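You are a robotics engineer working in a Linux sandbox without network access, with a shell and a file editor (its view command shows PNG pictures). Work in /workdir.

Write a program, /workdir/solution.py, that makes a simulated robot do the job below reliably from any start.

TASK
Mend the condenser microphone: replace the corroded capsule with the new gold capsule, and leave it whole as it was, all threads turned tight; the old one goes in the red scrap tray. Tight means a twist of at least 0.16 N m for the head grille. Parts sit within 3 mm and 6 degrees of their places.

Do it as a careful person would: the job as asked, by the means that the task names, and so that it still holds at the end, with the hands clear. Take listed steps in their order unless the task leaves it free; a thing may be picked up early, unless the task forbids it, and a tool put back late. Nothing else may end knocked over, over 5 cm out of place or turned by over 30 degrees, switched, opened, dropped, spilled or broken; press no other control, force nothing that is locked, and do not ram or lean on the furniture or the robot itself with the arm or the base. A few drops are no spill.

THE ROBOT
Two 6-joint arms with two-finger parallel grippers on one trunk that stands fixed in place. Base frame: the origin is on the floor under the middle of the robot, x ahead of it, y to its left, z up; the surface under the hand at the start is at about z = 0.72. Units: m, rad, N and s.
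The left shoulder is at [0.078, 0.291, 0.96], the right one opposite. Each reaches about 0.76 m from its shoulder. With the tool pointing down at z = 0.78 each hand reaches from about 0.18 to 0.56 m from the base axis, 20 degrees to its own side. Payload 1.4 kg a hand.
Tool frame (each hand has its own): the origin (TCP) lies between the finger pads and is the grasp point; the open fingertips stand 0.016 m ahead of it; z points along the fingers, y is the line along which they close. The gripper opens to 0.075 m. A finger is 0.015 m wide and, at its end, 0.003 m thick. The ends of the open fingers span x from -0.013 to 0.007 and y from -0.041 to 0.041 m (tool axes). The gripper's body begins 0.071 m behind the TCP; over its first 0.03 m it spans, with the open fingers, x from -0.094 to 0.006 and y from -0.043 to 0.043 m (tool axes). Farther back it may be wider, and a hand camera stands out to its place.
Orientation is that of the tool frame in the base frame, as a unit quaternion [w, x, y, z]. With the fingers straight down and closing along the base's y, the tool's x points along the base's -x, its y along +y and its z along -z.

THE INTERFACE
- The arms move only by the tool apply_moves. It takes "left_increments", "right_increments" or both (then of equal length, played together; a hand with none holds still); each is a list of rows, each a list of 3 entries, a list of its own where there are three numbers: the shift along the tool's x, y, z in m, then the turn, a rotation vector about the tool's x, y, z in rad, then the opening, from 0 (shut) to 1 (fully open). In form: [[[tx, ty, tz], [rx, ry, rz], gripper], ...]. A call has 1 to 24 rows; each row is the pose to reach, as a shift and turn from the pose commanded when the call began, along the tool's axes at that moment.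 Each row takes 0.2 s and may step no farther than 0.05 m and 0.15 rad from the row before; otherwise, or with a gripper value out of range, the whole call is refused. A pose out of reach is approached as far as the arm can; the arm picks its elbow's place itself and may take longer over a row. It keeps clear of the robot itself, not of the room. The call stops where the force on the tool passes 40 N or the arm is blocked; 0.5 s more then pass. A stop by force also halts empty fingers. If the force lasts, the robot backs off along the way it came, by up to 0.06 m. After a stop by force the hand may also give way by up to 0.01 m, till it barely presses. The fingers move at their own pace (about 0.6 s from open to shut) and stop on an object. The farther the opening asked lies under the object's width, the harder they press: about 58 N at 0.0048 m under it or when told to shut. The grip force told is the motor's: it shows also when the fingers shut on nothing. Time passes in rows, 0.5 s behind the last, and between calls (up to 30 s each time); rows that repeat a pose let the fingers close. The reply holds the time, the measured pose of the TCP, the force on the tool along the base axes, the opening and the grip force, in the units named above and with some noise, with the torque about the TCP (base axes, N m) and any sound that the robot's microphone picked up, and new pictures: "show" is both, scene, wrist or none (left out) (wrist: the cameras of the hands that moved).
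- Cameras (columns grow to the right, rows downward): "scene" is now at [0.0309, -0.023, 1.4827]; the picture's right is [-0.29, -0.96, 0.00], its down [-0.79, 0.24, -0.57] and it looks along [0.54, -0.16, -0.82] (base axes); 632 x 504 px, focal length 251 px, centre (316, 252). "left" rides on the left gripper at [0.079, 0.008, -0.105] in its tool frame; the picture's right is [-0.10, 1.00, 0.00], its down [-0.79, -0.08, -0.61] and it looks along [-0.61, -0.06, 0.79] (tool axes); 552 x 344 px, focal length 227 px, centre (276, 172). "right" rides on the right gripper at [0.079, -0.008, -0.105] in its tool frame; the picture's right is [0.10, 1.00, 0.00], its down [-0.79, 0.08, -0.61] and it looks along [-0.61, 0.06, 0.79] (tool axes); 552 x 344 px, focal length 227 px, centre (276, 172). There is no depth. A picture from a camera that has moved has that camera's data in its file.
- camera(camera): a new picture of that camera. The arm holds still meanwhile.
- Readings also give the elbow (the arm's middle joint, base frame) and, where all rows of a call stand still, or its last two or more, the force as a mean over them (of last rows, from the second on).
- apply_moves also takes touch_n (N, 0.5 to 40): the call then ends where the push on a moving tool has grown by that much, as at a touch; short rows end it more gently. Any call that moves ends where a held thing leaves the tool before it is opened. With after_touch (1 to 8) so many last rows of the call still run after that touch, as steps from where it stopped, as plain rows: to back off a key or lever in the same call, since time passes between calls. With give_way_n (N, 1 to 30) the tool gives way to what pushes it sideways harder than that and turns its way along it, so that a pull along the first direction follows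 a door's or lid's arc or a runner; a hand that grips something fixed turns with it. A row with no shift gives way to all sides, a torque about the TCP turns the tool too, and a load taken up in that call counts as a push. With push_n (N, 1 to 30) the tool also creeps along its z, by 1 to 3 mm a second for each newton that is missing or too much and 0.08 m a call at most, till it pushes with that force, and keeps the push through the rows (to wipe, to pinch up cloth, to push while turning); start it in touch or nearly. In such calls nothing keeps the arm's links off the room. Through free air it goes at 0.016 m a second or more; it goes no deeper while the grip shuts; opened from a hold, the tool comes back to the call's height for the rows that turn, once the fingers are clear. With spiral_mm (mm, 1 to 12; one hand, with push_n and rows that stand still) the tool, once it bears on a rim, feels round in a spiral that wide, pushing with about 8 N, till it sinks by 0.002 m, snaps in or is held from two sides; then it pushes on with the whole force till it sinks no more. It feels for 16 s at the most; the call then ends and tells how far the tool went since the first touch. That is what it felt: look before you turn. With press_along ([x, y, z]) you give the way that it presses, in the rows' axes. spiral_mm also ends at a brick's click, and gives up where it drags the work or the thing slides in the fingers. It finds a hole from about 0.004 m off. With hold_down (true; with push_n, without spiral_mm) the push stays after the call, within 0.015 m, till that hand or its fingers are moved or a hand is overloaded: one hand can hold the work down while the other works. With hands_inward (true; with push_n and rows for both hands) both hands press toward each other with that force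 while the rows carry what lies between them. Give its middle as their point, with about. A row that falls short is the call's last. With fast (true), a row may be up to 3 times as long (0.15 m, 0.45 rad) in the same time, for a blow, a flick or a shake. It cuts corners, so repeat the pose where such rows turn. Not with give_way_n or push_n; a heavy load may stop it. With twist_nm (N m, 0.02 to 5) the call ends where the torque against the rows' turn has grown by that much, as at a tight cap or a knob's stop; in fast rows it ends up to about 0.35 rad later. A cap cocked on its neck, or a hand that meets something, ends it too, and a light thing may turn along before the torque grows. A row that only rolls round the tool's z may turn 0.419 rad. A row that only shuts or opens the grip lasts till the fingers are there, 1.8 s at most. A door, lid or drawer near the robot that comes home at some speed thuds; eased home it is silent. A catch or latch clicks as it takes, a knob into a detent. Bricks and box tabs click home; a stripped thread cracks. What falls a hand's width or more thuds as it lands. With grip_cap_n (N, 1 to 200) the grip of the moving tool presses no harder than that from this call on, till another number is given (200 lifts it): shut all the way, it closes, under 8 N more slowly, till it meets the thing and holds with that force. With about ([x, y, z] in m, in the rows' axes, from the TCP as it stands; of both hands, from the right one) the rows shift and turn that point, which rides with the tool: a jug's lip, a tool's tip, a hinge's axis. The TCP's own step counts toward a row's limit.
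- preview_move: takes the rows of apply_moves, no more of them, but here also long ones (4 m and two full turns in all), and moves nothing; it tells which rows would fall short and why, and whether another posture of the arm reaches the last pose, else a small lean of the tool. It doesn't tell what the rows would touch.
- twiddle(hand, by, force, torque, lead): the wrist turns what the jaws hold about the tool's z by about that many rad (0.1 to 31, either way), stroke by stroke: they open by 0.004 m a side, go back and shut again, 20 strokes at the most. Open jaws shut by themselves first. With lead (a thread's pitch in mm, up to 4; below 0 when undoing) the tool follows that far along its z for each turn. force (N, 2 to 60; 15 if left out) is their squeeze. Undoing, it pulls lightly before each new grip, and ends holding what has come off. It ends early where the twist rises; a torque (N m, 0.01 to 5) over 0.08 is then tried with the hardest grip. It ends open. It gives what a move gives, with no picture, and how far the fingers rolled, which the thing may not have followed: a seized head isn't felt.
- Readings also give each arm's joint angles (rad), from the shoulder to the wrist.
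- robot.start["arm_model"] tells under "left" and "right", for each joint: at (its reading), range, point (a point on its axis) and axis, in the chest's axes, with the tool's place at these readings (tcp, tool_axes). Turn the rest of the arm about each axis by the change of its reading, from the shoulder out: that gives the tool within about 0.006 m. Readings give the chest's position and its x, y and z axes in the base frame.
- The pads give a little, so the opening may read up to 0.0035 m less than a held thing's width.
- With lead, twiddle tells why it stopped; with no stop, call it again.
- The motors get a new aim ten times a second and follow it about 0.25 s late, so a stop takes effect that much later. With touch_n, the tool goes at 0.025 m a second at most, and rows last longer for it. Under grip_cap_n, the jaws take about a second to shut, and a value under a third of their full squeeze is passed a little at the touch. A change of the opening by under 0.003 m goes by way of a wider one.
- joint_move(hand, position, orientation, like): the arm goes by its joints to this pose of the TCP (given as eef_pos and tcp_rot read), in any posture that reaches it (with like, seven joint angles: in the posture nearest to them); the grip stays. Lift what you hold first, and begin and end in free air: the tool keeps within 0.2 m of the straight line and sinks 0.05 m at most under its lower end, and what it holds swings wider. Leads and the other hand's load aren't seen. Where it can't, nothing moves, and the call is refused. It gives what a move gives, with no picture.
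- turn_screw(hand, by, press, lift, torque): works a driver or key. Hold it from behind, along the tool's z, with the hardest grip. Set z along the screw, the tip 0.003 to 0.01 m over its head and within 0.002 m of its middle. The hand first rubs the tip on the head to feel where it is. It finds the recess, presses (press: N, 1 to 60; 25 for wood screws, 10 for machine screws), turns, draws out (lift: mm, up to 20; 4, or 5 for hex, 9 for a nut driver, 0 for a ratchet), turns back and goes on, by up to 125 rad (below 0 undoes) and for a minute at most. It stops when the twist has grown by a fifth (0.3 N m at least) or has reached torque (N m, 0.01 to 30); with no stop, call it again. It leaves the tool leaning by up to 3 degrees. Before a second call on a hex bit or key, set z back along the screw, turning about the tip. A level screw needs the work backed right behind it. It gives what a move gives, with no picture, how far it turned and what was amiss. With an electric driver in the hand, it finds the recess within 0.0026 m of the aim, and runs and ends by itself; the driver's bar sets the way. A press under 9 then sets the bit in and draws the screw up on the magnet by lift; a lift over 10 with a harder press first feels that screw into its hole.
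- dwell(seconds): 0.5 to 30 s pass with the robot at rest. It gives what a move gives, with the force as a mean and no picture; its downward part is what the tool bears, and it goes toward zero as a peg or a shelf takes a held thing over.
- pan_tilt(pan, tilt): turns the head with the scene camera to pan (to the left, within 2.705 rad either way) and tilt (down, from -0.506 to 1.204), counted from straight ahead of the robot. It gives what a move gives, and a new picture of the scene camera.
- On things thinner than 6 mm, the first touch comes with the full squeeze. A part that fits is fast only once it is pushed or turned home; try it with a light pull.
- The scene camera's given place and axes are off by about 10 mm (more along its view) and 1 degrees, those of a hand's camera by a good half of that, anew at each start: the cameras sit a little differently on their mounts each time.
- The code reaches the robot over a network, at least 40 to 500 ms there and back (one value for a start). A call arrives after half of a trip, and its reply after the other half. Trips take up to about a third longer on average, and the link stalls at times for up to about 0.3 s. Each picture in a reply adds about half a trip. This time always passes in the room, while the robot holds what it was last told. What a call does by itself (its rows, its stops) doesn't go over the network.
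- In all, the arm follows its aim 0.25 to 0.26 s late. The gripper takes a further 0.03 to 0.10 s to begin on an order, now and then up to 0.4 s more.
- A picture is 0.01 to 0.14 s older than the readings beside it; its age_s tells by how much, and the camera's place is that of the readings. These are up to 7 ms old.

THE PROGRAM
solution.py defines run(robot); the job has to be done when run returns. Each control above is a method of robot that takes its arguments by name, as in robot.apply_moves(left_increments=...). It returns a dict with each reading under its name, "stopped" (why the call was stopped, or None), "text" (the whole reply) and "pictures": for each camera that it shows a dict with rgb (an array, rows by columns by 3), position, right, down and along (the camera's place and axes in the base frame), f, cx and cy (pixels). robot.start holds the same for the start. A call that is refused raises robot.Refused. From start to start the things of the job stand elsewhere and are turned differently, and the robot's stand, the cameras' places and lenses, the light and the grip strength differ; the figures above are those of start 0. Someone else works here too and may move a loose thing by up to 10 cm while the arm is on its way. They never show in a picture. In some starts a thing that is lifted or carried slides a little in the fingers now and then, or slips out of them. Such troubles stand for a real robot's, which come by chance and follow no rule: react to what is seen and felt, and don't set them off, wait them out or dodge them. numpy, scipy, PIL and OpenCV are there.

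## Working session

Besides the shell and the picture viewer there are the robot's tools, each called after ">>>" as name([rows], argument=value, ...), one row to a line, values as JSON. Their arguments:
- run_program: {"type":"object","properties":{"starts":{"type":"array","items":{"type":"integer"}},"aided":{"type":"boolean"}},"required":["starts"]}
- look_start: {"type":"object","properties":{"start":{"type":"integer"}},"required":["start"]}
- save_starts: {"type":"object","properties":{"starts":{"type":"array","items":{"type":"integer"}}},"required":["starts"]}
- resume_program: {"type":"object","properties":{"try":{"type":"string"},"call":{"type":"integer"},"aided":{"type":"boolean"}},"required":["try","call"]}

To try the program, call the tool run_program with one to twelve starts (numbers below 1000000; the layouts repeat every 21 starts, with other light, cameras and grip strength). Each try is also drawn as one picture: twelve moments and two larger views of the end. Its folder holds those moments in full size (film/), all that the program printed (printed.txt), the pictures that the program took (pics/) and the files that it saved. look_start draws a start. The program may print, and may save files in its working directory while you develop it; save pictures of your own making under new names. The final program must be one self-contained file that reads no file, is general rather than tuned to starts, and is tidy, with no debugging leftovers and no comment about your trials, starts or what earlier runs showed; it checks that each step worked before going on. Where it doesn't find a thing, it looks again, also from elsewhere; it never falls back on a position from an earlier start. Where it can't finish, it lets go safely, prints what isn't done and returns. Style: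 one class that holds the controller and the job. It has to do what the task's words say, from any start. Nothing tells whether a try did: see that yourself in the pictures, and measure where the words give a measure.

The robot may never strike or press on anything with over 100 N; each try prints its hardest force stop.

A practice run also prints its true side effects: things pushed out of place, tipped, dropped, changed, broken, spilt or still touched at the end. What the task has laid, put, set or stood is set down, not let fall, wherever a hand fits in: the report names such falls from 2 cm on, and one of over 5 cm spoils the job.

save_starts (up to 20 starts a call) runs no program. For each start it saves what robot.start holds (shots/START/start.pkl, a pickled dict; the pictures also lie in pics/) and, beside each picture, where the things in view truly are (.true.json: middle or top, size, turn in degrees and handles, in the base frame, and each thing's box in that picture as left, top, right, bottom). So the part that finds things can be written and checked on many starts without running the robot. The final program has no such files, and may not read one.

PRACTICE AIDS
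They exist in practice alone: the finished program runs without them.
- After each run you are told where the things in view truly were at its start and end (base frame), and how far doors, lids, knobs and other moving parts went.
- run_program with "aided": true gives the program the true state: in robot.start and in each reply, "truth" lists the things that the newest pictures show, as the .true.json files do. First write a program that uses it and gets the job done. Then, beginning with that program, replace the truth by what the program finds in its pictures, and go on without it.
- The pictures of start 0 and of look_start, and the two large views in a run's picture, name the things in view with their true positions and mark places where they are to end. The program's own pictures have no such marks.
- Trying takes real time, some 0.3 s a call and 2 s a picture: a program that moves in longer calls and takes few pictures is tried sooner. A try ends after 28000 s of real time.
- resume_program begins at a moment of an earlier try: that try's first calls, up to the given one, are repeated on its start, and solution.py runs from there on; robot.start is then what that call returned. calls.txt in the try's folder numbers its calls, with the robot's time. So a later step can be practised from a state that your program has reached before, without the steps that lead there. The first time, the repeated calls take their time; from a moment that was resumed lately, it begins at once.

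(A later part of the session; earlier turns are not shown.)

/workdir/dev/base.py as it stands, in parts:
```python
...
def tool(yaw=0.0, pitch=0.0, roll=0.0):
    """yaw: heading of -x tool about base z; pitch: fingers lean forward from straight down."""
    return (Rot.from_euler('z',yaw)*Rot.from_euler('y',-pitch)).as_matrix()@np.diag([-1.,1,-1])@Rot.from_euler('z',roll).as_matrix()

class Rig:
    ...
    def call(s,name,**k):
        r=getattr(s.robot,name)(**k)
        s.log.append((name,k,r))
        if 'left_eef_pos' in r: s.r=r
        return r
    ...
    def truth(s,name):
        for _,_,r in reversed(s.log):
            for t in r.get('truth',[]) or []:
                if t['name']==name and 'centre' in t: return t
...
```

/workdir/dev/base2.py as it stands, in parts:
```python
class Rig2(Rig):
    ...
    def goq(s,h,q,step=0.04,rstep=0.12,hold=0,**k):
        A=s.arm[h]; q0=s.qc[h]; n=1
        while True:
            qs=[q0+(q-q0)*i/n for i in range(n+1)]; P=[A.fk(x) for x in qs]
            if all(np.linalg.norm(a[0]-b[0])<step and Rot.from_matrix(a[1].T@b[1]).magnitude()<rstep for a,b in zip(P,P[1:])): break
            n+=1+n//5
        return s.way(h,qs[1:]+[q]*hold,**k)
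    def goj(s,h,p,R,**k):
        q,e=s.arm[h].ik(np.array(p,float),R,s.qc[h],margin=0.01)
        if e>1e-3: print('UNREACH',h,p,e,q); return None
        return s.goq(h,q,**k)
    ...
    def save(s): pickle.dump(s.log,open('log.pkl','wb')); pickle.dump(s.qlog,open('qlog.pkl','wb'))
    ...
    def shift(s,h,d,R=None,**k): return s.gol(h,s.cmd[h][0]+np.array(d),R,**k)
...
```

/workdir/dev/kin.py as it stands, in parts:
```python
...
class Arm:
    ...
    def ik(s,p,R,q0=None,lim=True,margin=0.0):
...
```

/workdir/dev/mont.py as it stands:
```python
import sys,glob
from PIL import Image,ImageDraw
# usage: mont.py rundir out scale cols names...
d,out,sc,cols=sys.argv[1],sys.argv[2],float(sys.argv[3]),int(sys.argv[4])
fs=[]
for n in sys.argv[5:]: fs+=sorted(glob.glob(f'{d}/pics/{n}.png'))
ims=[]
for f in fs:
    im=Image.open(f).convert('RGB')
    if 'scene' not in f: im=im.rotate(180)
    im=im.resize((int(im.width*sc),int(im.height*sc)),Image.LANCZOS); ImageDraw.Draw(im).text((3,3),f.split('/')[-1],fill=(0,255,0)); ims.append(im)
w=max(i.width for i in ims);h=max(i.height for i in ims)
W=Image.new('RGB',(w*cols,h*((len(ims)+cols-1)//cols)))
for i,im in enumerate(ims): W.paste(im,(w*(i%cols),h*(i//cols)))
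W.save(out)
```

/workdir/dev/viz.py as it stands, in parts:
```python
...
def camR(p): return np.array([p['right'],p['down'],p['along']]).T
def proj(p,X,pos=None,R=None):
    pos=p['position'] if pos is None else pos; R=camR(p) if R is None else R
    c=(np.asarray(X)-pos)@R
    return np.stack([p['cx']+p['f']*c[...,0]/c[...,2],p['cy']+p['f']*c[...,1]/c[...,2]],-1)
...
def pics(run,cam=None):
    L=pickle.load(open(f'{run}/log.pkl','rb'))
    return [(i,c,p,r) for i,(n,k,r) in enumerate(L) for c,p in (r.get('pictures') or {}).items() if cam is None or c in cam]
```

View /workdir/tmp/a.png

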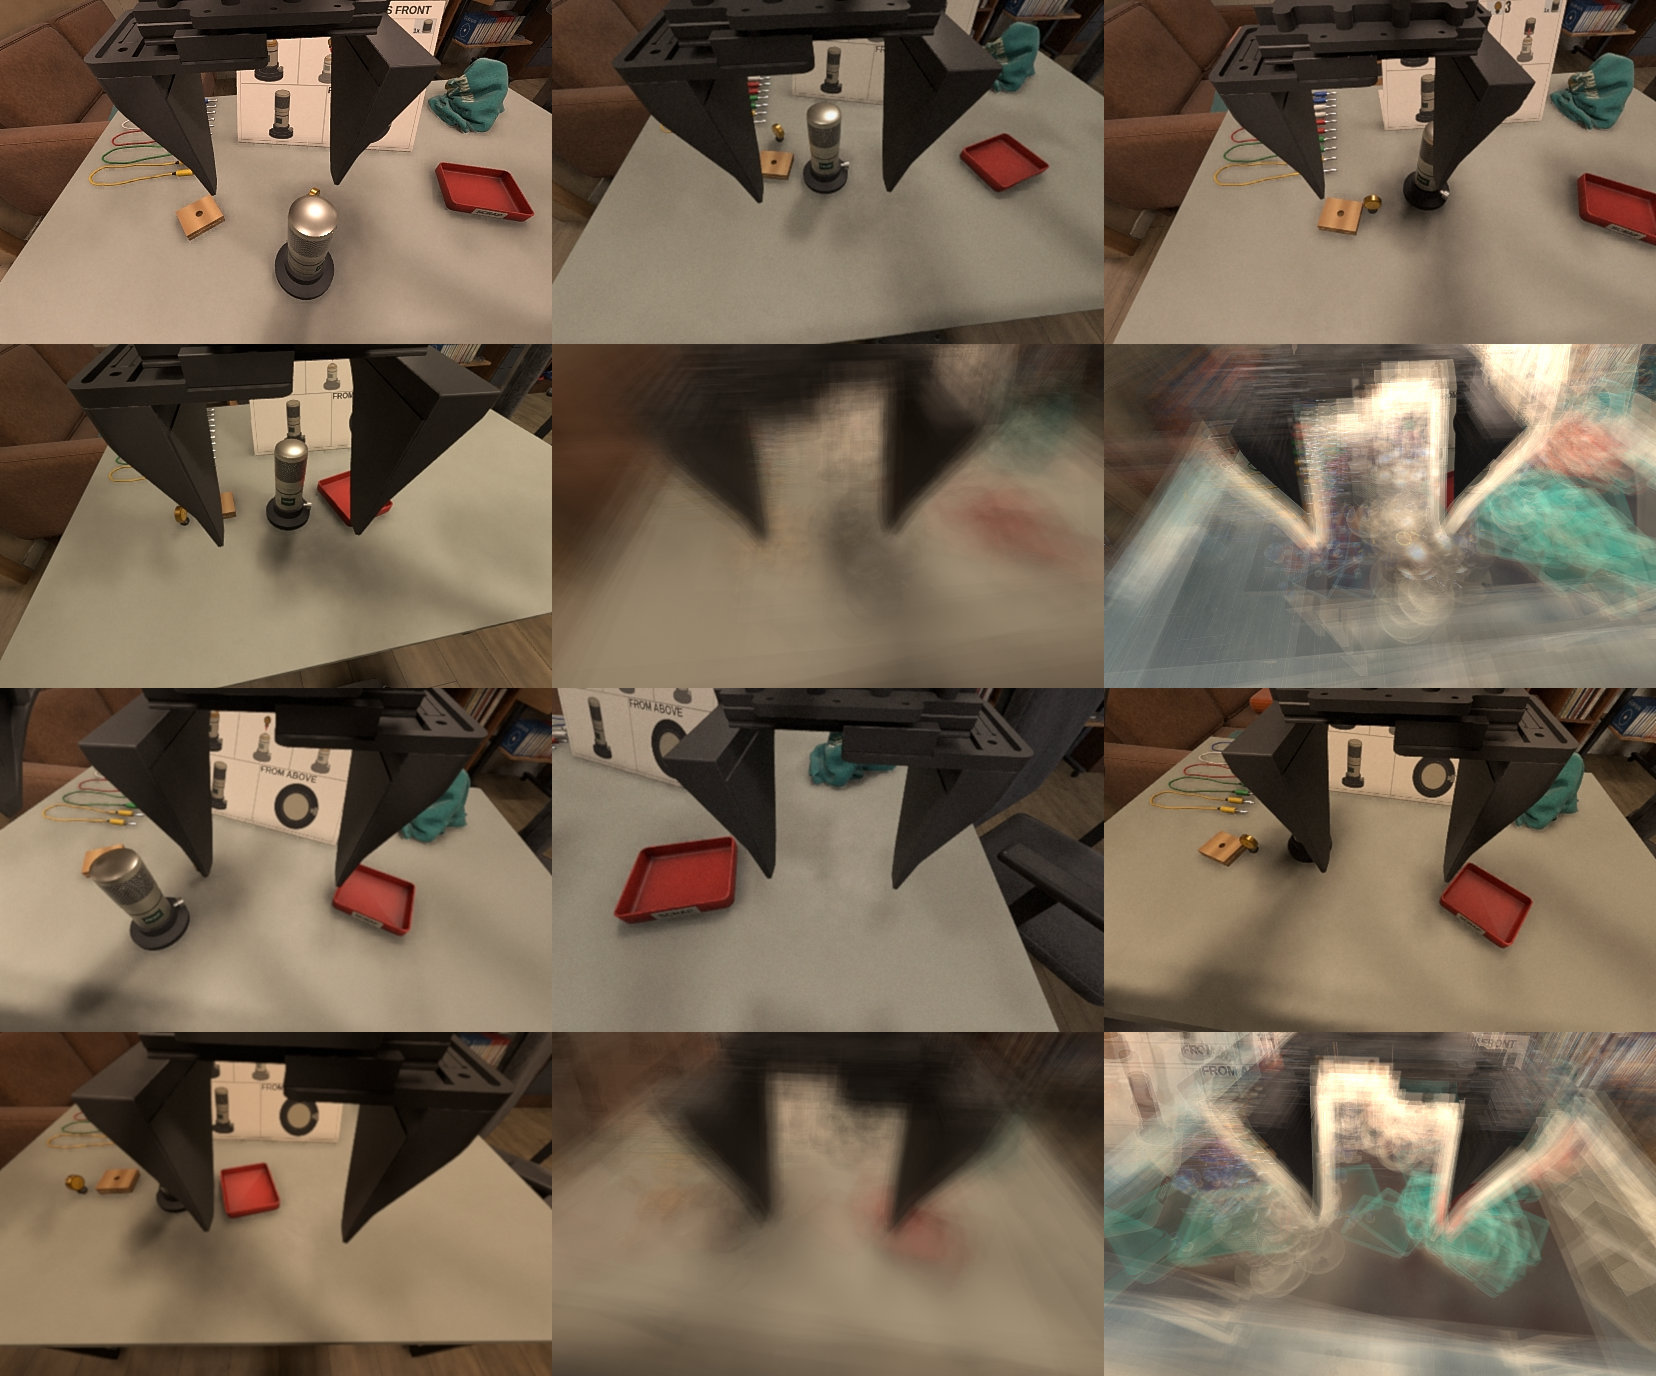

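```bash
cd /workdir; cat > dev/e4.py <<'EOF'
def run(robot):
    s=Rig2(robot)
    rng=np.random.default_rng(1)
    try:
        mic=np.array(s.truth('microphone body')['centre'])
        s.goj('right',[0.25,-0.35,0.98],tool(0,0.2))
        s.goj('left',[0.25,0.45,0.98],tool(0,0.2))
        r=s.call('pan_tilt',pan=0.1,tilt=1.0)
        for h,p,yaw in (('right',[0.24,-0.33,0.84],1.0),('left',[0.24,0.42,0.84],-1.1)):
            s.goj(h,p,tool(yaw,-0.3))
            for g in (1,0.75,0.5,0.25,0.0):
                s.shift(h,[0,0,0],g=g,hold=4,show='wrist')
            s.goj(h,[0.25,-0.35 if h=='right' else 0.45,0.98],tool(0,0.2),g=1)
        n=0
        while n<36:
            p=np.array([rng.uniform(0.28,0.52),rng.uniform(0.0,0.42),rng.uniform(0.95,1.0)]); az=np.arctan2(p[1]-0.3,p[0]-0.06)
            R=tool(rng.uniform(-1.2,1.0),rng.uniform(0.1,0.75))
            q,e=s.arm['left'].ik(p,R,s.qc['left'],margin=0.08)
            if e>1e-4 or q[2]<0.3: continue
            s.goq('left',q,hold=2,show='wrist'); n+=1
        s.goj('left',[0.25,0.45,0.98],tool(0,0.2))
        for k in range(8):
            p=np.array([rng.uniform(0.24,0.3),rng.uniform(0.36,0.46),rng.uniform(0.8,0.88)])
            s.goj('left',p,tool(rng.uniform(-0.9,0.1),rng.uniform(0.3,0.7)),hold=2,show='wrist')
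    finally:
        s.save()
EOF
cat dev/kin.py dev/base.py dev/base2.py dev/e4.py > solution.py
```

```text
(no output)
```

>>> run_program(starts=[2,8,11], aided=true)

```text
start 2: the program ran to its end; ended at 174 s after 62 calls; force stops 0; side effects: none; picture: runs/007_start2/film.png
truly, at the start (base frame, m): microphone body middle [0.483, 0.123, 0.777], turned -139.0 degrees; gold capsule middle [0.451, 0.235, 0.744], turned 83.0 degrees; head grille middle [0.483, 0.123, 0.852], turned -139.0 degrees; red scrap tray top [0.396, -0.231, 0.724], turned -123.0 degrees; capsule holder middle [0.443, 0.294, 0.729], turned -106.0 degrees; red scrap tray middle [0.396, -0.231, 0.732], turned -123.0 degrees; yellow jack plug middle [0.558, 0.339, 0.727], turned 180.0 degrees; yellow jack plug middle [0.593, 0.339, 0.727], turned 180.0 degrees; green jack plug middle [0.625, 0.339, 0.727], turned 180.0 degrees; yellow session lead middle [0.575, 0.475, 0.723]; green jack plug middle [0.66, 0.339, 0.727], turned 180.0 degrees
truly, at the end (base frame, m): microphone body middle [0.483, 0.123, 0.777], turned -139.0 degrees; gold capsule middle [0.451, 0.235, 0.744], turned 83.0 degrees; head grille middle [0.483, 0.123, 0.852], turned -139.0 degrees; red scrap tray top [0.396, -0.231, 0.724], turned -123.0 degrees; capsule holder middle [0.443, 0.294, 0.729], turned -106.0 degrees; red scrap tray middle [0.396, -0.231, 0.732], turned -123.0 degrees; yellow jack plug middle [0.558, 0.339, 0.727], turned 180.0 degrees; yellow session lead middle [0.575, 0.475, 0.723]; yellow jack plug middle [0.593, 0.339, 0.727], turned 180.0 degrees; green jack plug middle [0.625, 0.339, 0.727], turned 180.0 degrees; green session lead middle [0.642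, 0.474, 0.723]; green jack plug middle [0.66, 0.339, 0.727], turned 180.0 degrees; red jack plug middle [0.692, 0.339, 0.727], turned 180.0 degrees; red session lead middle [0.709, 0.475, 0.723]
[0.4637 0.1525 0.9854] err=[1.7 1.4 3.3] rot=[-0.95 -1.02 -0.95] F=[-3.6, 1.6, -1.7] T=[-0.09, -0.08, -0.08] w=0.0748 g=0.1 stop=None
[50] t=144.7 dq=[  4 -20  13 -18 -21 -18] left p=[0.4592 0.181  0.9659] err=[-0.4 -5.   5.4] rot=[-1.4  -1.03 -1.43] F=[-3.4, 1.0, -0.8] T=[-0.06, -0.06, -0.07] w=0.0748 g=0.1 stop=None
[51] t=147.4 dq=[  2  17 -17  31 -18  18] left p=[0.3516 0.4146 0.9614] err=[-1.2 -5.  -1.7] rot=[-1.85  1.04  0.41] F=[3.0, 1.2, 0.9] T=[-0.14, 0.08, 0.0] w=0.0748 g=0.0 stop=None
[52] t=150.1 dq=[ -1 -30  31 -28  18 -20] left p=[0.4738 0.2689 0.9721] err=[0.4 4.2 4. ] rot=[ 1.07 -1.63 -0.93] F=[-6.9, 0.4, -2.2] T=[0.09, -0.09, -0.05] w=0.0748 g=0.1 stop=None
[53] t=154.2 dq=[ -5  28 -17  26  21  16] left p=[0.3865 0.1617 0.9681] err=[-0.7  5.5 -5.8] rot=[1.82 1.67 1.42] F=[5.3, -2.1, 1.8] T=[0.07, 0.08, 0.06] w=0.0748 g=0.2 stop=None
[54] t=157.3 dq=[  9  14 -13 -21  22  23] left p=[0.2556 0.4548 0.9799] err=[ 5.6  4.8 -0.1] rot=[ 1.28 -0.13  1.05] F=[1.2, 2.1, 0.8] T=[0.1, -0.11, 0.07] w=0.0748 g=0.1 stop=None
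[55] t=159.4 dq=[  5  17 -10  27  20  16] left p=[0.2693 0.397  0.8603] err=[-4.4 -1.8 -3. ] rot=[-0.85  2.38  0.85] F=[2.7, -0.4, 0.1] T=[-0.01, 0.13, 0.1] w=0.0748 g=0.0 stop=None
[56] t=161.3 dq=[-10 -15  21  28 -23 -19] left p=[0.2736 0.4131 0.8209] err=[-10.3  -7.1  -2.1] rot=[-1.7   0.97 -0.78] F=[-4.0, -1.1, 0.1] T=[-0.08, 0.01, -0.04] w=0.0748 g=0.1 stop=None
[57] t=163.0 dq=[  3  11  -9 -22  22  18] left p=[0.2472 0.463  0.8434] err=[2.7 6.7 0.2] rot=[1.03 0.26 1.09] F=[1.7, 2.2, -1.0] T=[0.09, 0.03, 0.06] w=0.0748 g=0.1 stop=None
[58] t=164.9 dq=[ -5  10 -11  34 -19 -16] left p=[0.2734 0.3605 0.8142] err=[-3.3 -2.9 -0.7] rot=[-1.12  1.09 -1.  ] F=[2.1, 2.9, -0.1] T=[-0.05, 0.07, -0.03] w=0.0748 g=0.0 stop=None
[59] t=166.8 dq=[  5 -12  14 -22   6  20] left p=[0.2502 0.4553 0.8125] err=[0.7 0.1 0.2] rot=[ 0.75 -0.54  0.81] F=[-2.8, -3.5, 0.0] T=[0.03, -0.05, 0.02] w=0.0748 g=0.1 stop=None
[60] t=168.9 dq=[ -9 -11  13 -17  20  16] left p=[0.2813 0.3925 0.8108] err=[-1.7  4.9  0.1] rot=[ 1.12 -0.07  1.52] F=[-2.0, -2.5, 0.1] T=[0.09, -0.04, 0.08] w=0.0748 g=0.0 stop=None
[61] t=171.9 dq=[ -1  13 -18  32  12 -21] left p=[0.2481 0.4146 0.8347] err=[-3.4  0.9 -1.4] rot=[ 0.19  1.61 -0.52] F=[2.2, 2.2, 0.3] T=[0.0, 0.1, -0.03] w=0.0748 g=0.1 stop=None
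[62] t=174.1 dq=[ -7 -16  16 -24 -20 -16] left p=[0.2894 0.4273 0.8678] err=[1.6 0.1 0.2] rot=[-0.08 -1.63 -0.73] F=[-1.4, -0.6, -1.7] T=[0.0, -0.14, -0.05] w=0.0748 g=0.0 stop=None

start 8: the program ran to its end; ended at 175 s after 62 calls; force stops 0; side effects: none; picture: runs/007_start8/film.png
truly, at the start (base frame, m): microphone body middle [0.465, 0.126, 0.777], turned -133.0 degrees; gold capsule middle [0.445, -0.008, 0.744], turned 0.0 degrees; head grille middle [0.465, 0.126, 0.852], turned -133.0 degrees; red scrap tray top [0.441, -0.258, 0.724], turned -88.0 degrees; capsule holder middle [0.475, 0.248, 0.729], turned -88.0 degrees; red scrap tray middle [0.441, -0.258, 0.732], turned -88.0 degrees; yellow jack plug middle [0.608, 0.289, 0.727], turned 180.0 degrees
truly, at the end (base frame, m): microphone body middle [0.465, 0.126, 0.777], turned -133.0 degrees; gold capsule middle [0.445, -0.008, 0.744], turned 0.0 degrees; head grille middle [0.465, 0.126, 0.852], turned -133.0 degrees; red scrap tray top [0.441, -0.258, 0.724], turned -88.0 degrees; capsule holder middle [0.475, 0.248, 0.729], turned -88.0 degrees; red scrap tray middle [0.441, -0.258, 0.732], turned -88.0 degrees; yellow session lead middle [0.625, 0.425, 0.723]; yellow jack plug middle [0.608, 0.289, 0.727], turned 180.0 degrees; yellow jack plug middle [0.643, 0.289, 0.727], turned 180.0 degrees; green session lead middle [0.692, 0.424, 0.723]; green jack plug middle [0.675, 0.289, 0.727], turned 180.0 degrees
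[0.4622 0.1542 0.9827] err=[0.2 3.1 0.6] rot=[-0.89 -0.89 -0.47] F=[-4.4, 2.2, -2.8] T=[-0.02, -0.07, -0.09] w=0.075 g=0.0 stop=None
[50] t=145.3 dq=[  6 -26  25 -22 -14 -12] left p=[0.4579 0.1813 0.9647] err=[-1.7 -4.7  4.2] rot=[-1.01 -1.12 -1.16] F=[-4.2, 0.9, -2.3] T=[-0.05, -0.04, -0.08] w=0.075 g=0.0 stop=None
[51] t=148.0 dq=[ -2  14 -13  22 -15  10] left p=[0.3519 0.4174 0.9612] err=[-0.9 -2.2 -1.9] rot=[-1.4   0.85  0.36] F=[3.0, 0.4, 2.1] T=[-0.06, 0.04, 0.05] w=0.075 g=0.1 stop=None
[52] t=150.7 dq=[ -6 -24  29 -26  11 -18] left p=[0.4736 0.27   0.9707] err=[0.2 5.3 2.6] rot=[ 0.71 -1.24 -0.49] F=[-6.7, -0.1, -2.1] T=[0.02, -0.05, -0.04] w=0.075 g=0.0 stop=None
[53] t=154.8 dq=[-10  24 -14  21  14  13] left p=[0.3877 0.1626 0.969 ] err=[ 0.5  6.4 -4.9] rot=[1.46 1.47 1.52] F=[4.1, -1.7, 1.8] T=[0.07, 0.09, 0.04] w=0.075 g=0.0 stop=None
[54] t=157.8 dq=[  4  19 -20 -20  17  14] left p=[0.2562 0.4568 0.9804] err=[6.2 6.8 0.4] rot=[ 1.2  -0.25  0.7 ] F=[2.7, 0.9, 1.5] T=[0.02, -0.03, 0.05] w=0.075 g=0.1 stop=None
[55] t=160.0 dq=[  7  12 -17  28  17  12] left p=[0.2709 0.399  0.8629] err=[-2.8  0.2 -0.4] rot=[-0.47  1.7   0.53] F=[1.8, 1.1, 0.7] T=[-0.04, 0.13, 0.04] w=0.075 g=0.2 stop=None
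[56] t=161.9 dq=[-12 -18  23  21 -14 -14] left p=[0.2733 0.4151 0.821 ] err=[-10.6  -5.1  -2. ] rot=[-1.1   0.82 -0.31] F=[-2.9, -0.6, 0.7] T=[-0.07, 0.03, -0.07] w=0.075 g=0.1 stop=None
[57] t=163.6 dq=[  9   6   3 -26  20  23] left p=[0.2462 0.4594 0.8414] err=[ 1.7  3.1 -1.8] rot=[0.84 0.27 0.92] F=[2.7, 1.4, -0.9] T=[0.05, -0.02, 0.03] w=0.075 g=0.0 stop=None
[58] t=165.5 dq=[-11  17 -15  27 -16 -16] left p=[0.2743 0.3629 0.8137] err=[-2.4 -0.5 -1.2] rot=[-1.02  1.1  -0.49] F=[1.7, 2.7, -1.2] T=[-0.09, 0.07, -0.06] w=0.075 g=0.2 stop=None
[59] t=167.4 dq=[  2 -11  15 -18   8  16] left p=[0.2485 0.455  0.8119] err=[-1.  -0.2 -0.4] rot=[ 0.55 -0.25  0.89] F=[-1.9, -2.9, -1.0] T=[0.04, -0.03, 0.09] w=0.075 g=0.0 stop=None
[60] t=169.5 dq=[-10 -10   9 -22  16  12] left p=[0.283  0.3932 0.811 ] err=[-0.   5.6  0.3] rot=[ 1.16 -0.62  1.3 ] F=[-0.8, -0.4, -0.5] T=[0.02, -0.02, 0.05] w=0.075 g=0.1 stop=None
[61] t=172.6 dq=[  7   9 -11  18  17 -15] left p=[0.2496 0.4147 0.8353] err=[-1.9  1.  -0.8] rot=[ 0.46  1.26 -0.56] F=[2.0, 1.4, -0.3] T=[0.01, 0.06, 0.0] w=0.075 g=0.0 stop=None
[62] t=174.7 dq=[ -8 -18  23 -29 -14 -15] left p=[0.288  0.4281 0.8669] err=[ 0.2  0.9 -0.7] rot=[ 0.35 -1.51 -0.55] F=[-2.6, -0.9, -0.4] T=[0.01, -0.08, -0.04] w=0.075 g=0.1 stop=None

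start 11: the program ran to its end; ended at 161 s after 62 calls; force stops 0; side effects: none; picture: runs/007_start11/film.png
truly, at the start (base frame, m): microphone body middle [0.519, 0.148, 0.777], turned -58.0 degrees; gold capsule middle [0.546, 0.269, 0.744], turned 46.0 degrees; head grille middle [0.519, 0.148, 0.852], turned -58.0 degrees; red scrap tray top [0.523, -0.172, 0.724], turned -71.0 degrees; capsule holder middle [0.471, 0.342, 0.729], turned -98.0 degrees; red scrap tray middle [0.523, -0.172, 0.732], turned -71.0 degrees
truly, at the end (base frame, m): microphone body middle [0.519, 0.148, 0.777], turned -58.0 degrees; gold capsule middle [0.546, 0.269, 0.744], turned 46.0 degrees; head grille middle [0.519, 0.148, 0.852], turned -58.0 degrees; red scrap tray top [0.523, -0.172, 0.724], turned -71.0 degrees; capsule holder middle [0.471, 0.342, 0.729], turned -98.0 degrees; yellow jack plug middle [0.608, 0.389, 0.727], turned 180.0 degrees; yellow session lead middle [0.625, 0.525, 0.723]; yellow jack plug middle [0.643, 0.389, 0.727], turned 180.0 degrees; red scrap tray middle [0.523, -0.172, 0.732], turned -71.0 degrees; green jack plug middle [0.675, 0.389, 0.727], turned 180.0 degrees; green session lead middle [0.692, 0.524, 0.723]; green jack plug middle [0.71, 0.389, 0.727], turned 180.0 degrees
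-25 -14] left p=[0.4596 0.1523 0.982 ] err=[-2.4  1.2 -0.1] rot=[-1.34 -0.45 -0.78] F=[-5.7, 2.5, -3.0] T=[-0.06, -0.04, -0.06] w=0.075 g=0.1 stop=None
[50] t=134.1 dq=[  4 -21  21 -13 -23 -14] left p=[0.4565 0.1811 0.9645] err=[-3.1 -4.9  4. ] rot=[-1.42 -0.42 -1.15] F=[-6.0, 1.3, -2.6] T=[-0.05, -0.06, -0.1] w=0.075 g=0.0 stop=None
[51] t=136.6 dq=[  4   5 -11  30 -13  11] left p=[0.3504 0.4144 0.9631] err=[-2.4 -5.2 -0. ] rot=[-1.33  0.9   0.01] F=[4.1, 0.2, 1.4] T=[-0.1, 0.07, 0.02] w=0.075 g=0.1 stop=None
[52] t=139.0 dq=[ -3 -34  55 -35  18 -13] left p=[0.4704 0.2693 0.9688] err=[-3.   4.6  0.7] rot=[ 0.99 -0.94 -0.46] F=[-5.9, 0.0, -2.5] T=[0.06, -0.06, -0.05] w=0.075 g=0.0 stop=None
[53] t=142.9 dq=[-10  30 -18  21  16   9] left p=[0.3893 0.1621 0.9685] err=[ 2.1  5.9 -5.4] rot=[1.47 1.46 1.41] F=[4.5, -1.7, 2.2] T=[0.07, 0.04, 0.05] w=0.075 g=0.1 stop=None
[54] t=145.8 dq=[  2  25 -24 -11  22   9] left p=[0.255  0.4575 0.9808] err=[5.  7.5 0.8] rot=[1.2  0.21 0.7 ] F=[3.3, 1.7, 1.0] T=[0.08, 0.0, 0.04] w=0.075 g=0.1 stop=None
[55] t=147.8 dq=[ 18  19 -22  16  28  23] left p=[0.2745 0.3994 0.8636] err=[0.8 0.6 0.3] rot=[0.04 1.66 0.83] F=[2.0, 1.9, 0.8] T=[0.02, 0.06, 0.03] w=0.075 g=0.0 stop=None
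[56] t=149.5 dq=[ -3 -11  18  19 -17  -4] left p=[0.2764 0.413  0.8207] err=[-7.5 -7.2 -2.3] rot=[-1.45  0.73 -0.37] F=[-3.0, -1.0, 0.1] T=[-0.11, 0.01, -0.03] w=0.075 g=0.1 stop=None
[57] t=151.0 dq=[ 11   7  -7 -12  27  18] left p=[0.2456 0.4603 0.843 ] err=[ 1.1  4.  -0.2] rot=[1.01 0.74 0.84] F=[1.1, 1.4, -0.4] T=[0.08, 0.01, 0.04] w=0.075 g=0.1 stop=None
[58] t=152.6 dq=[ -5  27 -18  15 -23 -10] left p=[0.2772 0.3614 0.8137] err=[ 0.5 -2.  -1.2] rot=[-1.37  0.67 -0.68] F=[2.7, 2.5, -0.6] T=[-0.06, 0.03, -0.05] w=0.075 g=0.0 stop=None
[59] t=154.3 dq=[  1 -14  21 -15  -4  11] left p=[0.2476 0.4523 0.8116] err=[-1.9 -2.9 -0.7] rot=[-0.12 -0.37  0.54] F=[-1.6, -3.3, 0.1] T=[0.04, -0.05, 0.05] w=0.075 g=0.1 stop=None
[60] t=156.2 dq=[-12 -10  16 -21  18   9] left p=[0.2803 0.3927 0.8101] err=[-2.7  5.1 -0.6] rot=[ 1.18 -0.24  1.4 ] F=[-1.7, 0.1, 0.3] T=[0.05, 0.01, 0.05] w=0.075 g=0.1 stop=None
[61] t=159.1 dq=[  7  15 -15  17  21 -11] left p=[0.2497 0.4154 0.8349] err=[-1.8  1.7 -1.2] rot=[ 0.44  1.47 -0.19] F=[2.2, 2.0, 0.5] T=[0.01, 0.13, -0.02] w=0.075 g=0.0 stop=None
[62] t=160.9 dq=[ -6 -18  24 -19 -18 -10] left p=[0.2862 0.4254 0.8666] err=[-1.6 -1.8 -1. ] rot=[-0.36 -1.07 -0.54] F=[-2.0, 0.0, -0.8] T=[-0.02, -0.07, -0.05] w=0.075 g=0.0 stop=None
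```

```bash
cd /workdir; ls runs; python3 dev/mont.py runs/007_start2 tmp/a.png 0.55 6 '*_left' '*_right'
```

```text
003_start5
004_start0
005_start0
006_start0
007_start11
007_start2
007_start8
```

View /workdir/tmp/a.png

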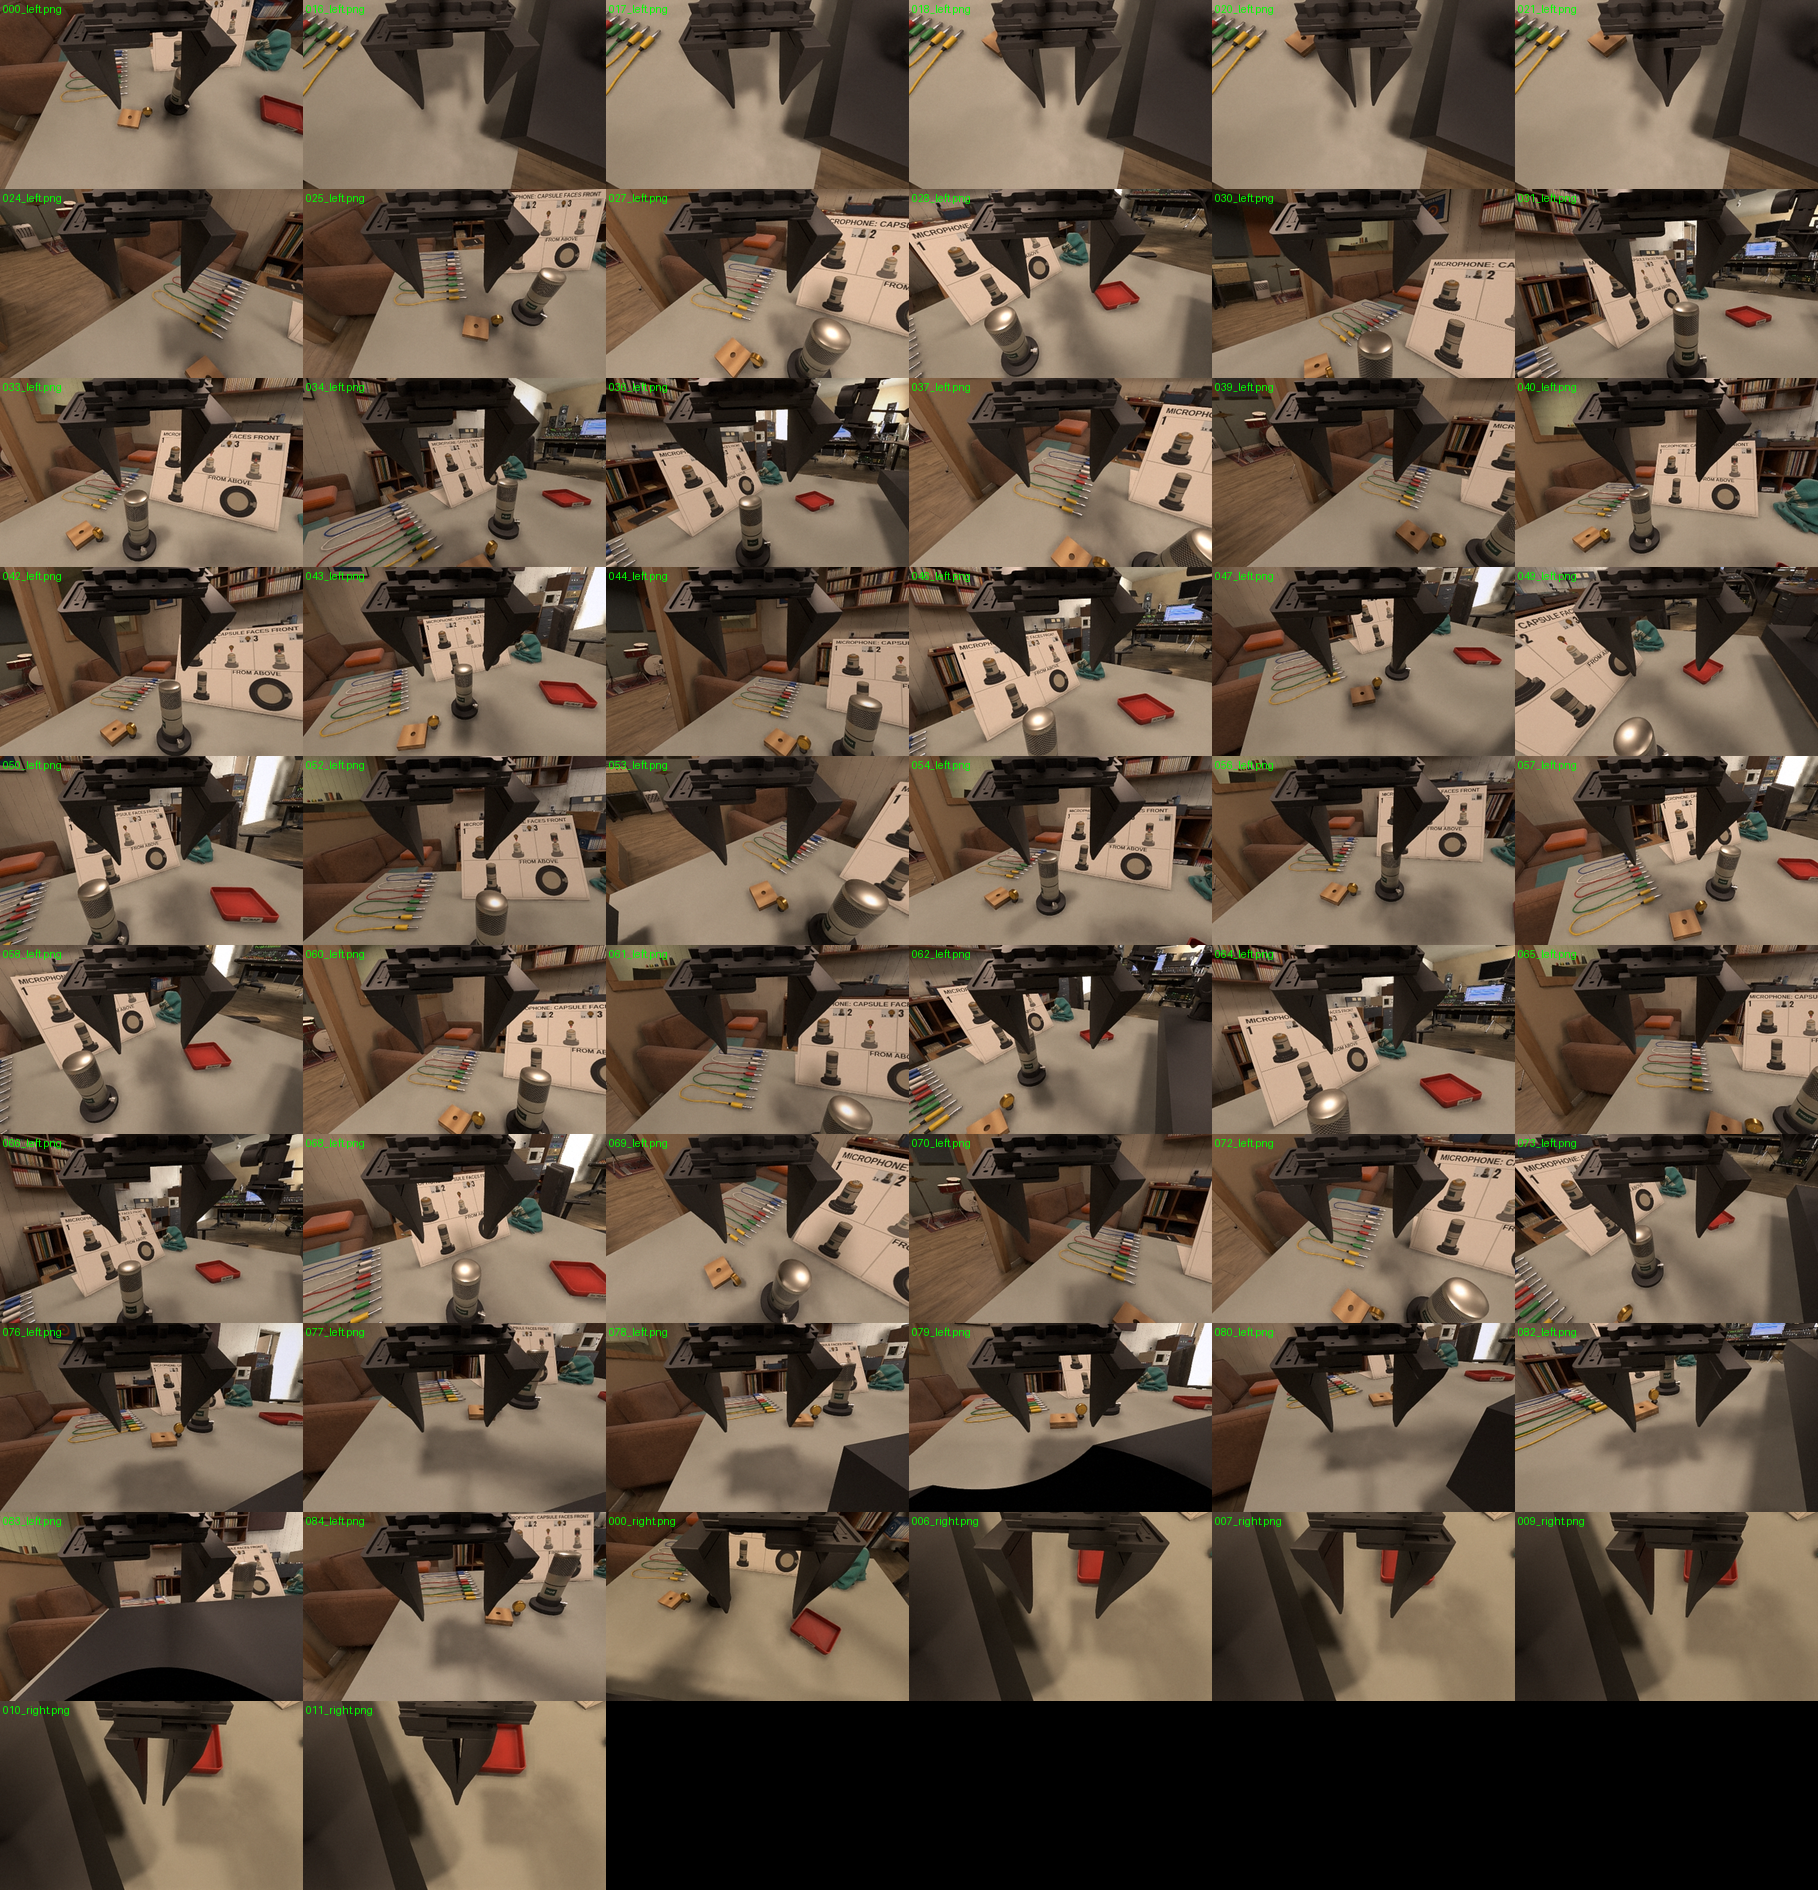

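```bash
cd /workdir; cat > dev/ba.py <<'EOF'
import sys; sys.path.insert(0,'dev')
from viz import *; from kin import *; from base import qmat
import scipy.sparse as sp, scipy.sparse.linalg as spl
np.set_printoptions(precision=4,suppress=True,linewidth=200)
run=sys.argv[1]
P=[(i,p,r) for i,c,p,r in pics(run,('left',)) if i>=17]
stack=np.array([p['rgb'].mean(2) for _,p,_ in P])
mask=np.percentile(stack,85,axis=0)<75
mask=cv2.dilate(mask.astype(np.uint8),np.ones((9,9),np.uint8))
sift=cv2.SIFT_create(contrastThreshold=0.015)
K=[];D=[]
for _,p,_ in P:
    g=cv2.cvtColor(p['rgb'],cv2.COLOR_RGB2GRAY); k,d=sift.detectAndCompute(g,(1-mask)*255)
    K.append(np.array([x.pt for x in k])+0.25); D.append(np.sqrt(d/d.sum(1)[:,None]))
def rays(p,uv): 
    d=np.c_[(uv[:,0]-p['cx'])/p['f'],(uv[:,1]-p['cy'])/p['f'],np.ones(len(uv))]; return d/np.linalg.norm(d,axis=1)[:,None]
par={}
def find(a):
    while par.setdefault(a,a)!=a: par[a]=par[par[a]]; a=par[a]
    return a
for a in range(len(P)):
    for b in range(a):
        S=D[a]@D[b].T; j=S.argmax(1); i2=S.argmax(0); top=np.sort(S,1)[:,-2:]
        d1=np.sqrt(np.maximum(2-2*top[:,1],0));d2=np.sqrt(2-2*top[:,0])
        ok=(i2[j]==np.arange(len(j)))&(d1<0.75*d2)
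        ia=np.where(ok)[0]; ib=j[ia]
        if len(ia)<15: continue
        pa,pb=P[a][1],P[b][1]
        ra=rays(pa,K[a][ia])@camR(pa).T; rb=rays(pb,K[b][ib])@camR(pb).T; t=pb['position']-pa['position']
        n=np.cross(t,ra); n/=np.linalg.norm(n,axis=1)[:,None]
        ok=np.abs((n*rb).sum(1))<0.12; ia=ia[ok];ib=ib[ok]
        if len(ia)<15: continue
        Km=np.array([[pa['f'],0,pa['cx']],[0,pa['f'],pa['cy']],[0,0,1]])
        E,m=cv2.findEssentialMat(K[a][ia],K[b][ib],Km,cv2.RANSAC,0.999,1.0)
        if m is None or m.sum()<12: continue
        for x,y in zip(ia[m.ravel()>0],ib[m.ravel()>0]): par[find((a,x))]=find((b,y))
T={}
for k in list(par): T.setdefault(find(k),[]).append(k)
T=[t for t in T.values() if len(t)>=3 and len({a for a,_ in t})==len(t)]
C=np.array([p['position'] for _,p,_ in P]); Rm=np.array([camR(p) for _,p,_ in P]); C0=C.copy();R0=Rm.copy()
X=[];obs=[]
for t in T:
    A=np.zeros((3,3));b=np.zeros(3)
    for a,x in t:
        d=Rm[a]@rays(P[a][1],K[a][[x]])[0]; M=np.eye(3)-np.outer(d,d); A+=M;b+=M@C[a]
    x=np.linalg.solve(A+1e-9*np.eye(3),b)
    if min((x-C[a])@Rm[a][:,2] for a,_ in t)<0.08 or np.linalg.norm(x)>8:
        a,k=t[0]; x=C[a]+2.5*Rm[a]@rays(P[a][1],K[a][[k]])[0]
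        if min((x-C[a])@Rm[a][:,2] for a,_ in t)<0.08: continue
    for a,k in t: obs.append((a,len(X),*K[a][k]))
    X.append(x)
X=np.array(X);obs=np.array(obs);ia=obs[:,0].astype(int);ix=obs[:,1].astype(int);uv=obs[:,2:]
print(len(P),len(X),len(obs))
intr=np.array([226.7,276,172,0.0]); n=len(P)
def skew(v):
    S=np.zeros((len(v),3,3));S[:,0,1]=-v[:,2];S[:,0,2]=v[:,1];S[:,1,0]=v[:,2];S[:,1,2]=-v[:,0];S[:,2,0]=-v[:,1];S[:,2,1]=v[:,0];return S
for it in range(60):
    d=X[ix]-C[ia]; c=np.einsum('nji,nj->ni',Rm[ia],d); z=np.maximum(c[:,2],0.03); m=c[:,:2]/z[:,None]; r2=(m**2).sum(1); g=1+intr[3]*r2
    res=intr[0]*m*g[:,None]+intr[1:3]-uv; e=np.linalg.norm(res,axis=1)
    sc=max(0.5,12*0.85**it); w=1/np.sqrt(1+(e/sc)**2)/0.4*(c[:,2]>0.03)
    if it>30: w*=e<2.5
    Jc=np.zeros((len(c),2,3));Jc[:,0,0]=Jc[:,1,1]=intr[0]/z;Jc[:,:,2]=-intr[0]*m/z[:,None]
    JX=np.einsum('nij,nkj->nik',Jc,Rm[ia]); JR=JX@skew(d)
    JI=np.zeros((len(c),2,4));JI[:,:,0]=m;JI[:,0,1]=JI[:,1,2]=1;JI[:,:,3]=intr[0]*m*r2[:,None]
    V=np.concatenate([-JX,JR,JX,JI],2)*w[:,None,None]
    col=np.concatenate([ia[:,None]*6+np.arange(6),6*n+4+ix[:,None]*3+np.arange(3),np.tile(6*n+np.arange(4),(len(c),1))],1)
    J=sp.csr_matrix((V.ravel(),(np.repeat(np.arange(2*len(c)),13),np.repeat(col,2,0).ravel())),shape=(2*len(c),6*n+4+3*len(X)))
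    pw=np.r_[np.tile([1/0.01]*3+[1/0.05]*3,n),np.array([1/5,1/5,1/5,1/0.1])*(1 if it>25 else 1e3),np.repeat(1/np.linalg.norm(X-C.mean(0),axis=1)*2,3)]
    pr=np.r_[np.c_[C-C0,Rot.from_matrix(Rm@R0.transpose(0,2,1)).as_rotvec()].ravel(),intr-[226.7,276,172,0],np.zeros(3*len(X))]
    dx=-spl.spsolve((J.T@J+sp.diags(pw**2)).tocsc(),J.T@(res*w[:,None]).ravel()+pw**2*pr)
    dc=dx[:6*n].reshape(n,6);C+=dc[:,:3];Rm=Rot.from_rotvec(dc[:,3:]).as_matrix()@Rm;intr+=dx[6*n:6*n+4];X+=dx[6*n+4:].reshape(-1,3)
print('median err',np.median(e),'inl',(e<1.5).mean(),'intr',intr)
cnt=np.bincount(ia[e<1.5],minlength=n)
pickle.dump(dict(idx=[i for i,_,_ in P],C=C,R=Rm,C0=C0,R0=R0,cnt=cnt,X=X),open(f'{run}/ba.pkl','wb'))
print(cnt)
EOF
for s in 2 8 11; do python3 dev/ba.py runs/007_start$s; done
```

```text
44 1393 6660
median err 0.25430912669436667 inl 0.8783783783783784 intr [226.8806 276.0132 171.9151   0.    ]
[ 98 107 143 121 115 213 156 169 187 151 171 145 172 157 153 242  79  73 117 132  59 136 129 147 112 195 178 129 221 161 235 135 134 156 126 105  93  90 109  74  59  49  41  76]
44 877 4227
median err 0.25207004497087937 inl 0.8727229713744973 intr [226.6557 275.9021 171.9016  -0.0005]
[ 76  55 128  64  66 142 101  89 123  96 136  71  94 103 145 127  50  47  88  87  44  96  67  89  82 133  99 101 109  94 139 105  95 135 100  98  45  32  40  40  20  15   4  19]
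44 838 4175
median err 0.24953310136220885 inl 0.8491017964071856 intr [226.5496 275.9751 171.9622  -0.0013]
[ 56  47 107  67  92 107 108  99 102  90 103  97 108 103 127 162  44  55  87 117  41  94  79  91  69 134 101  67 140 102 130 110  86  88 101  45  42  35  33  36  10  21   0  12]
```

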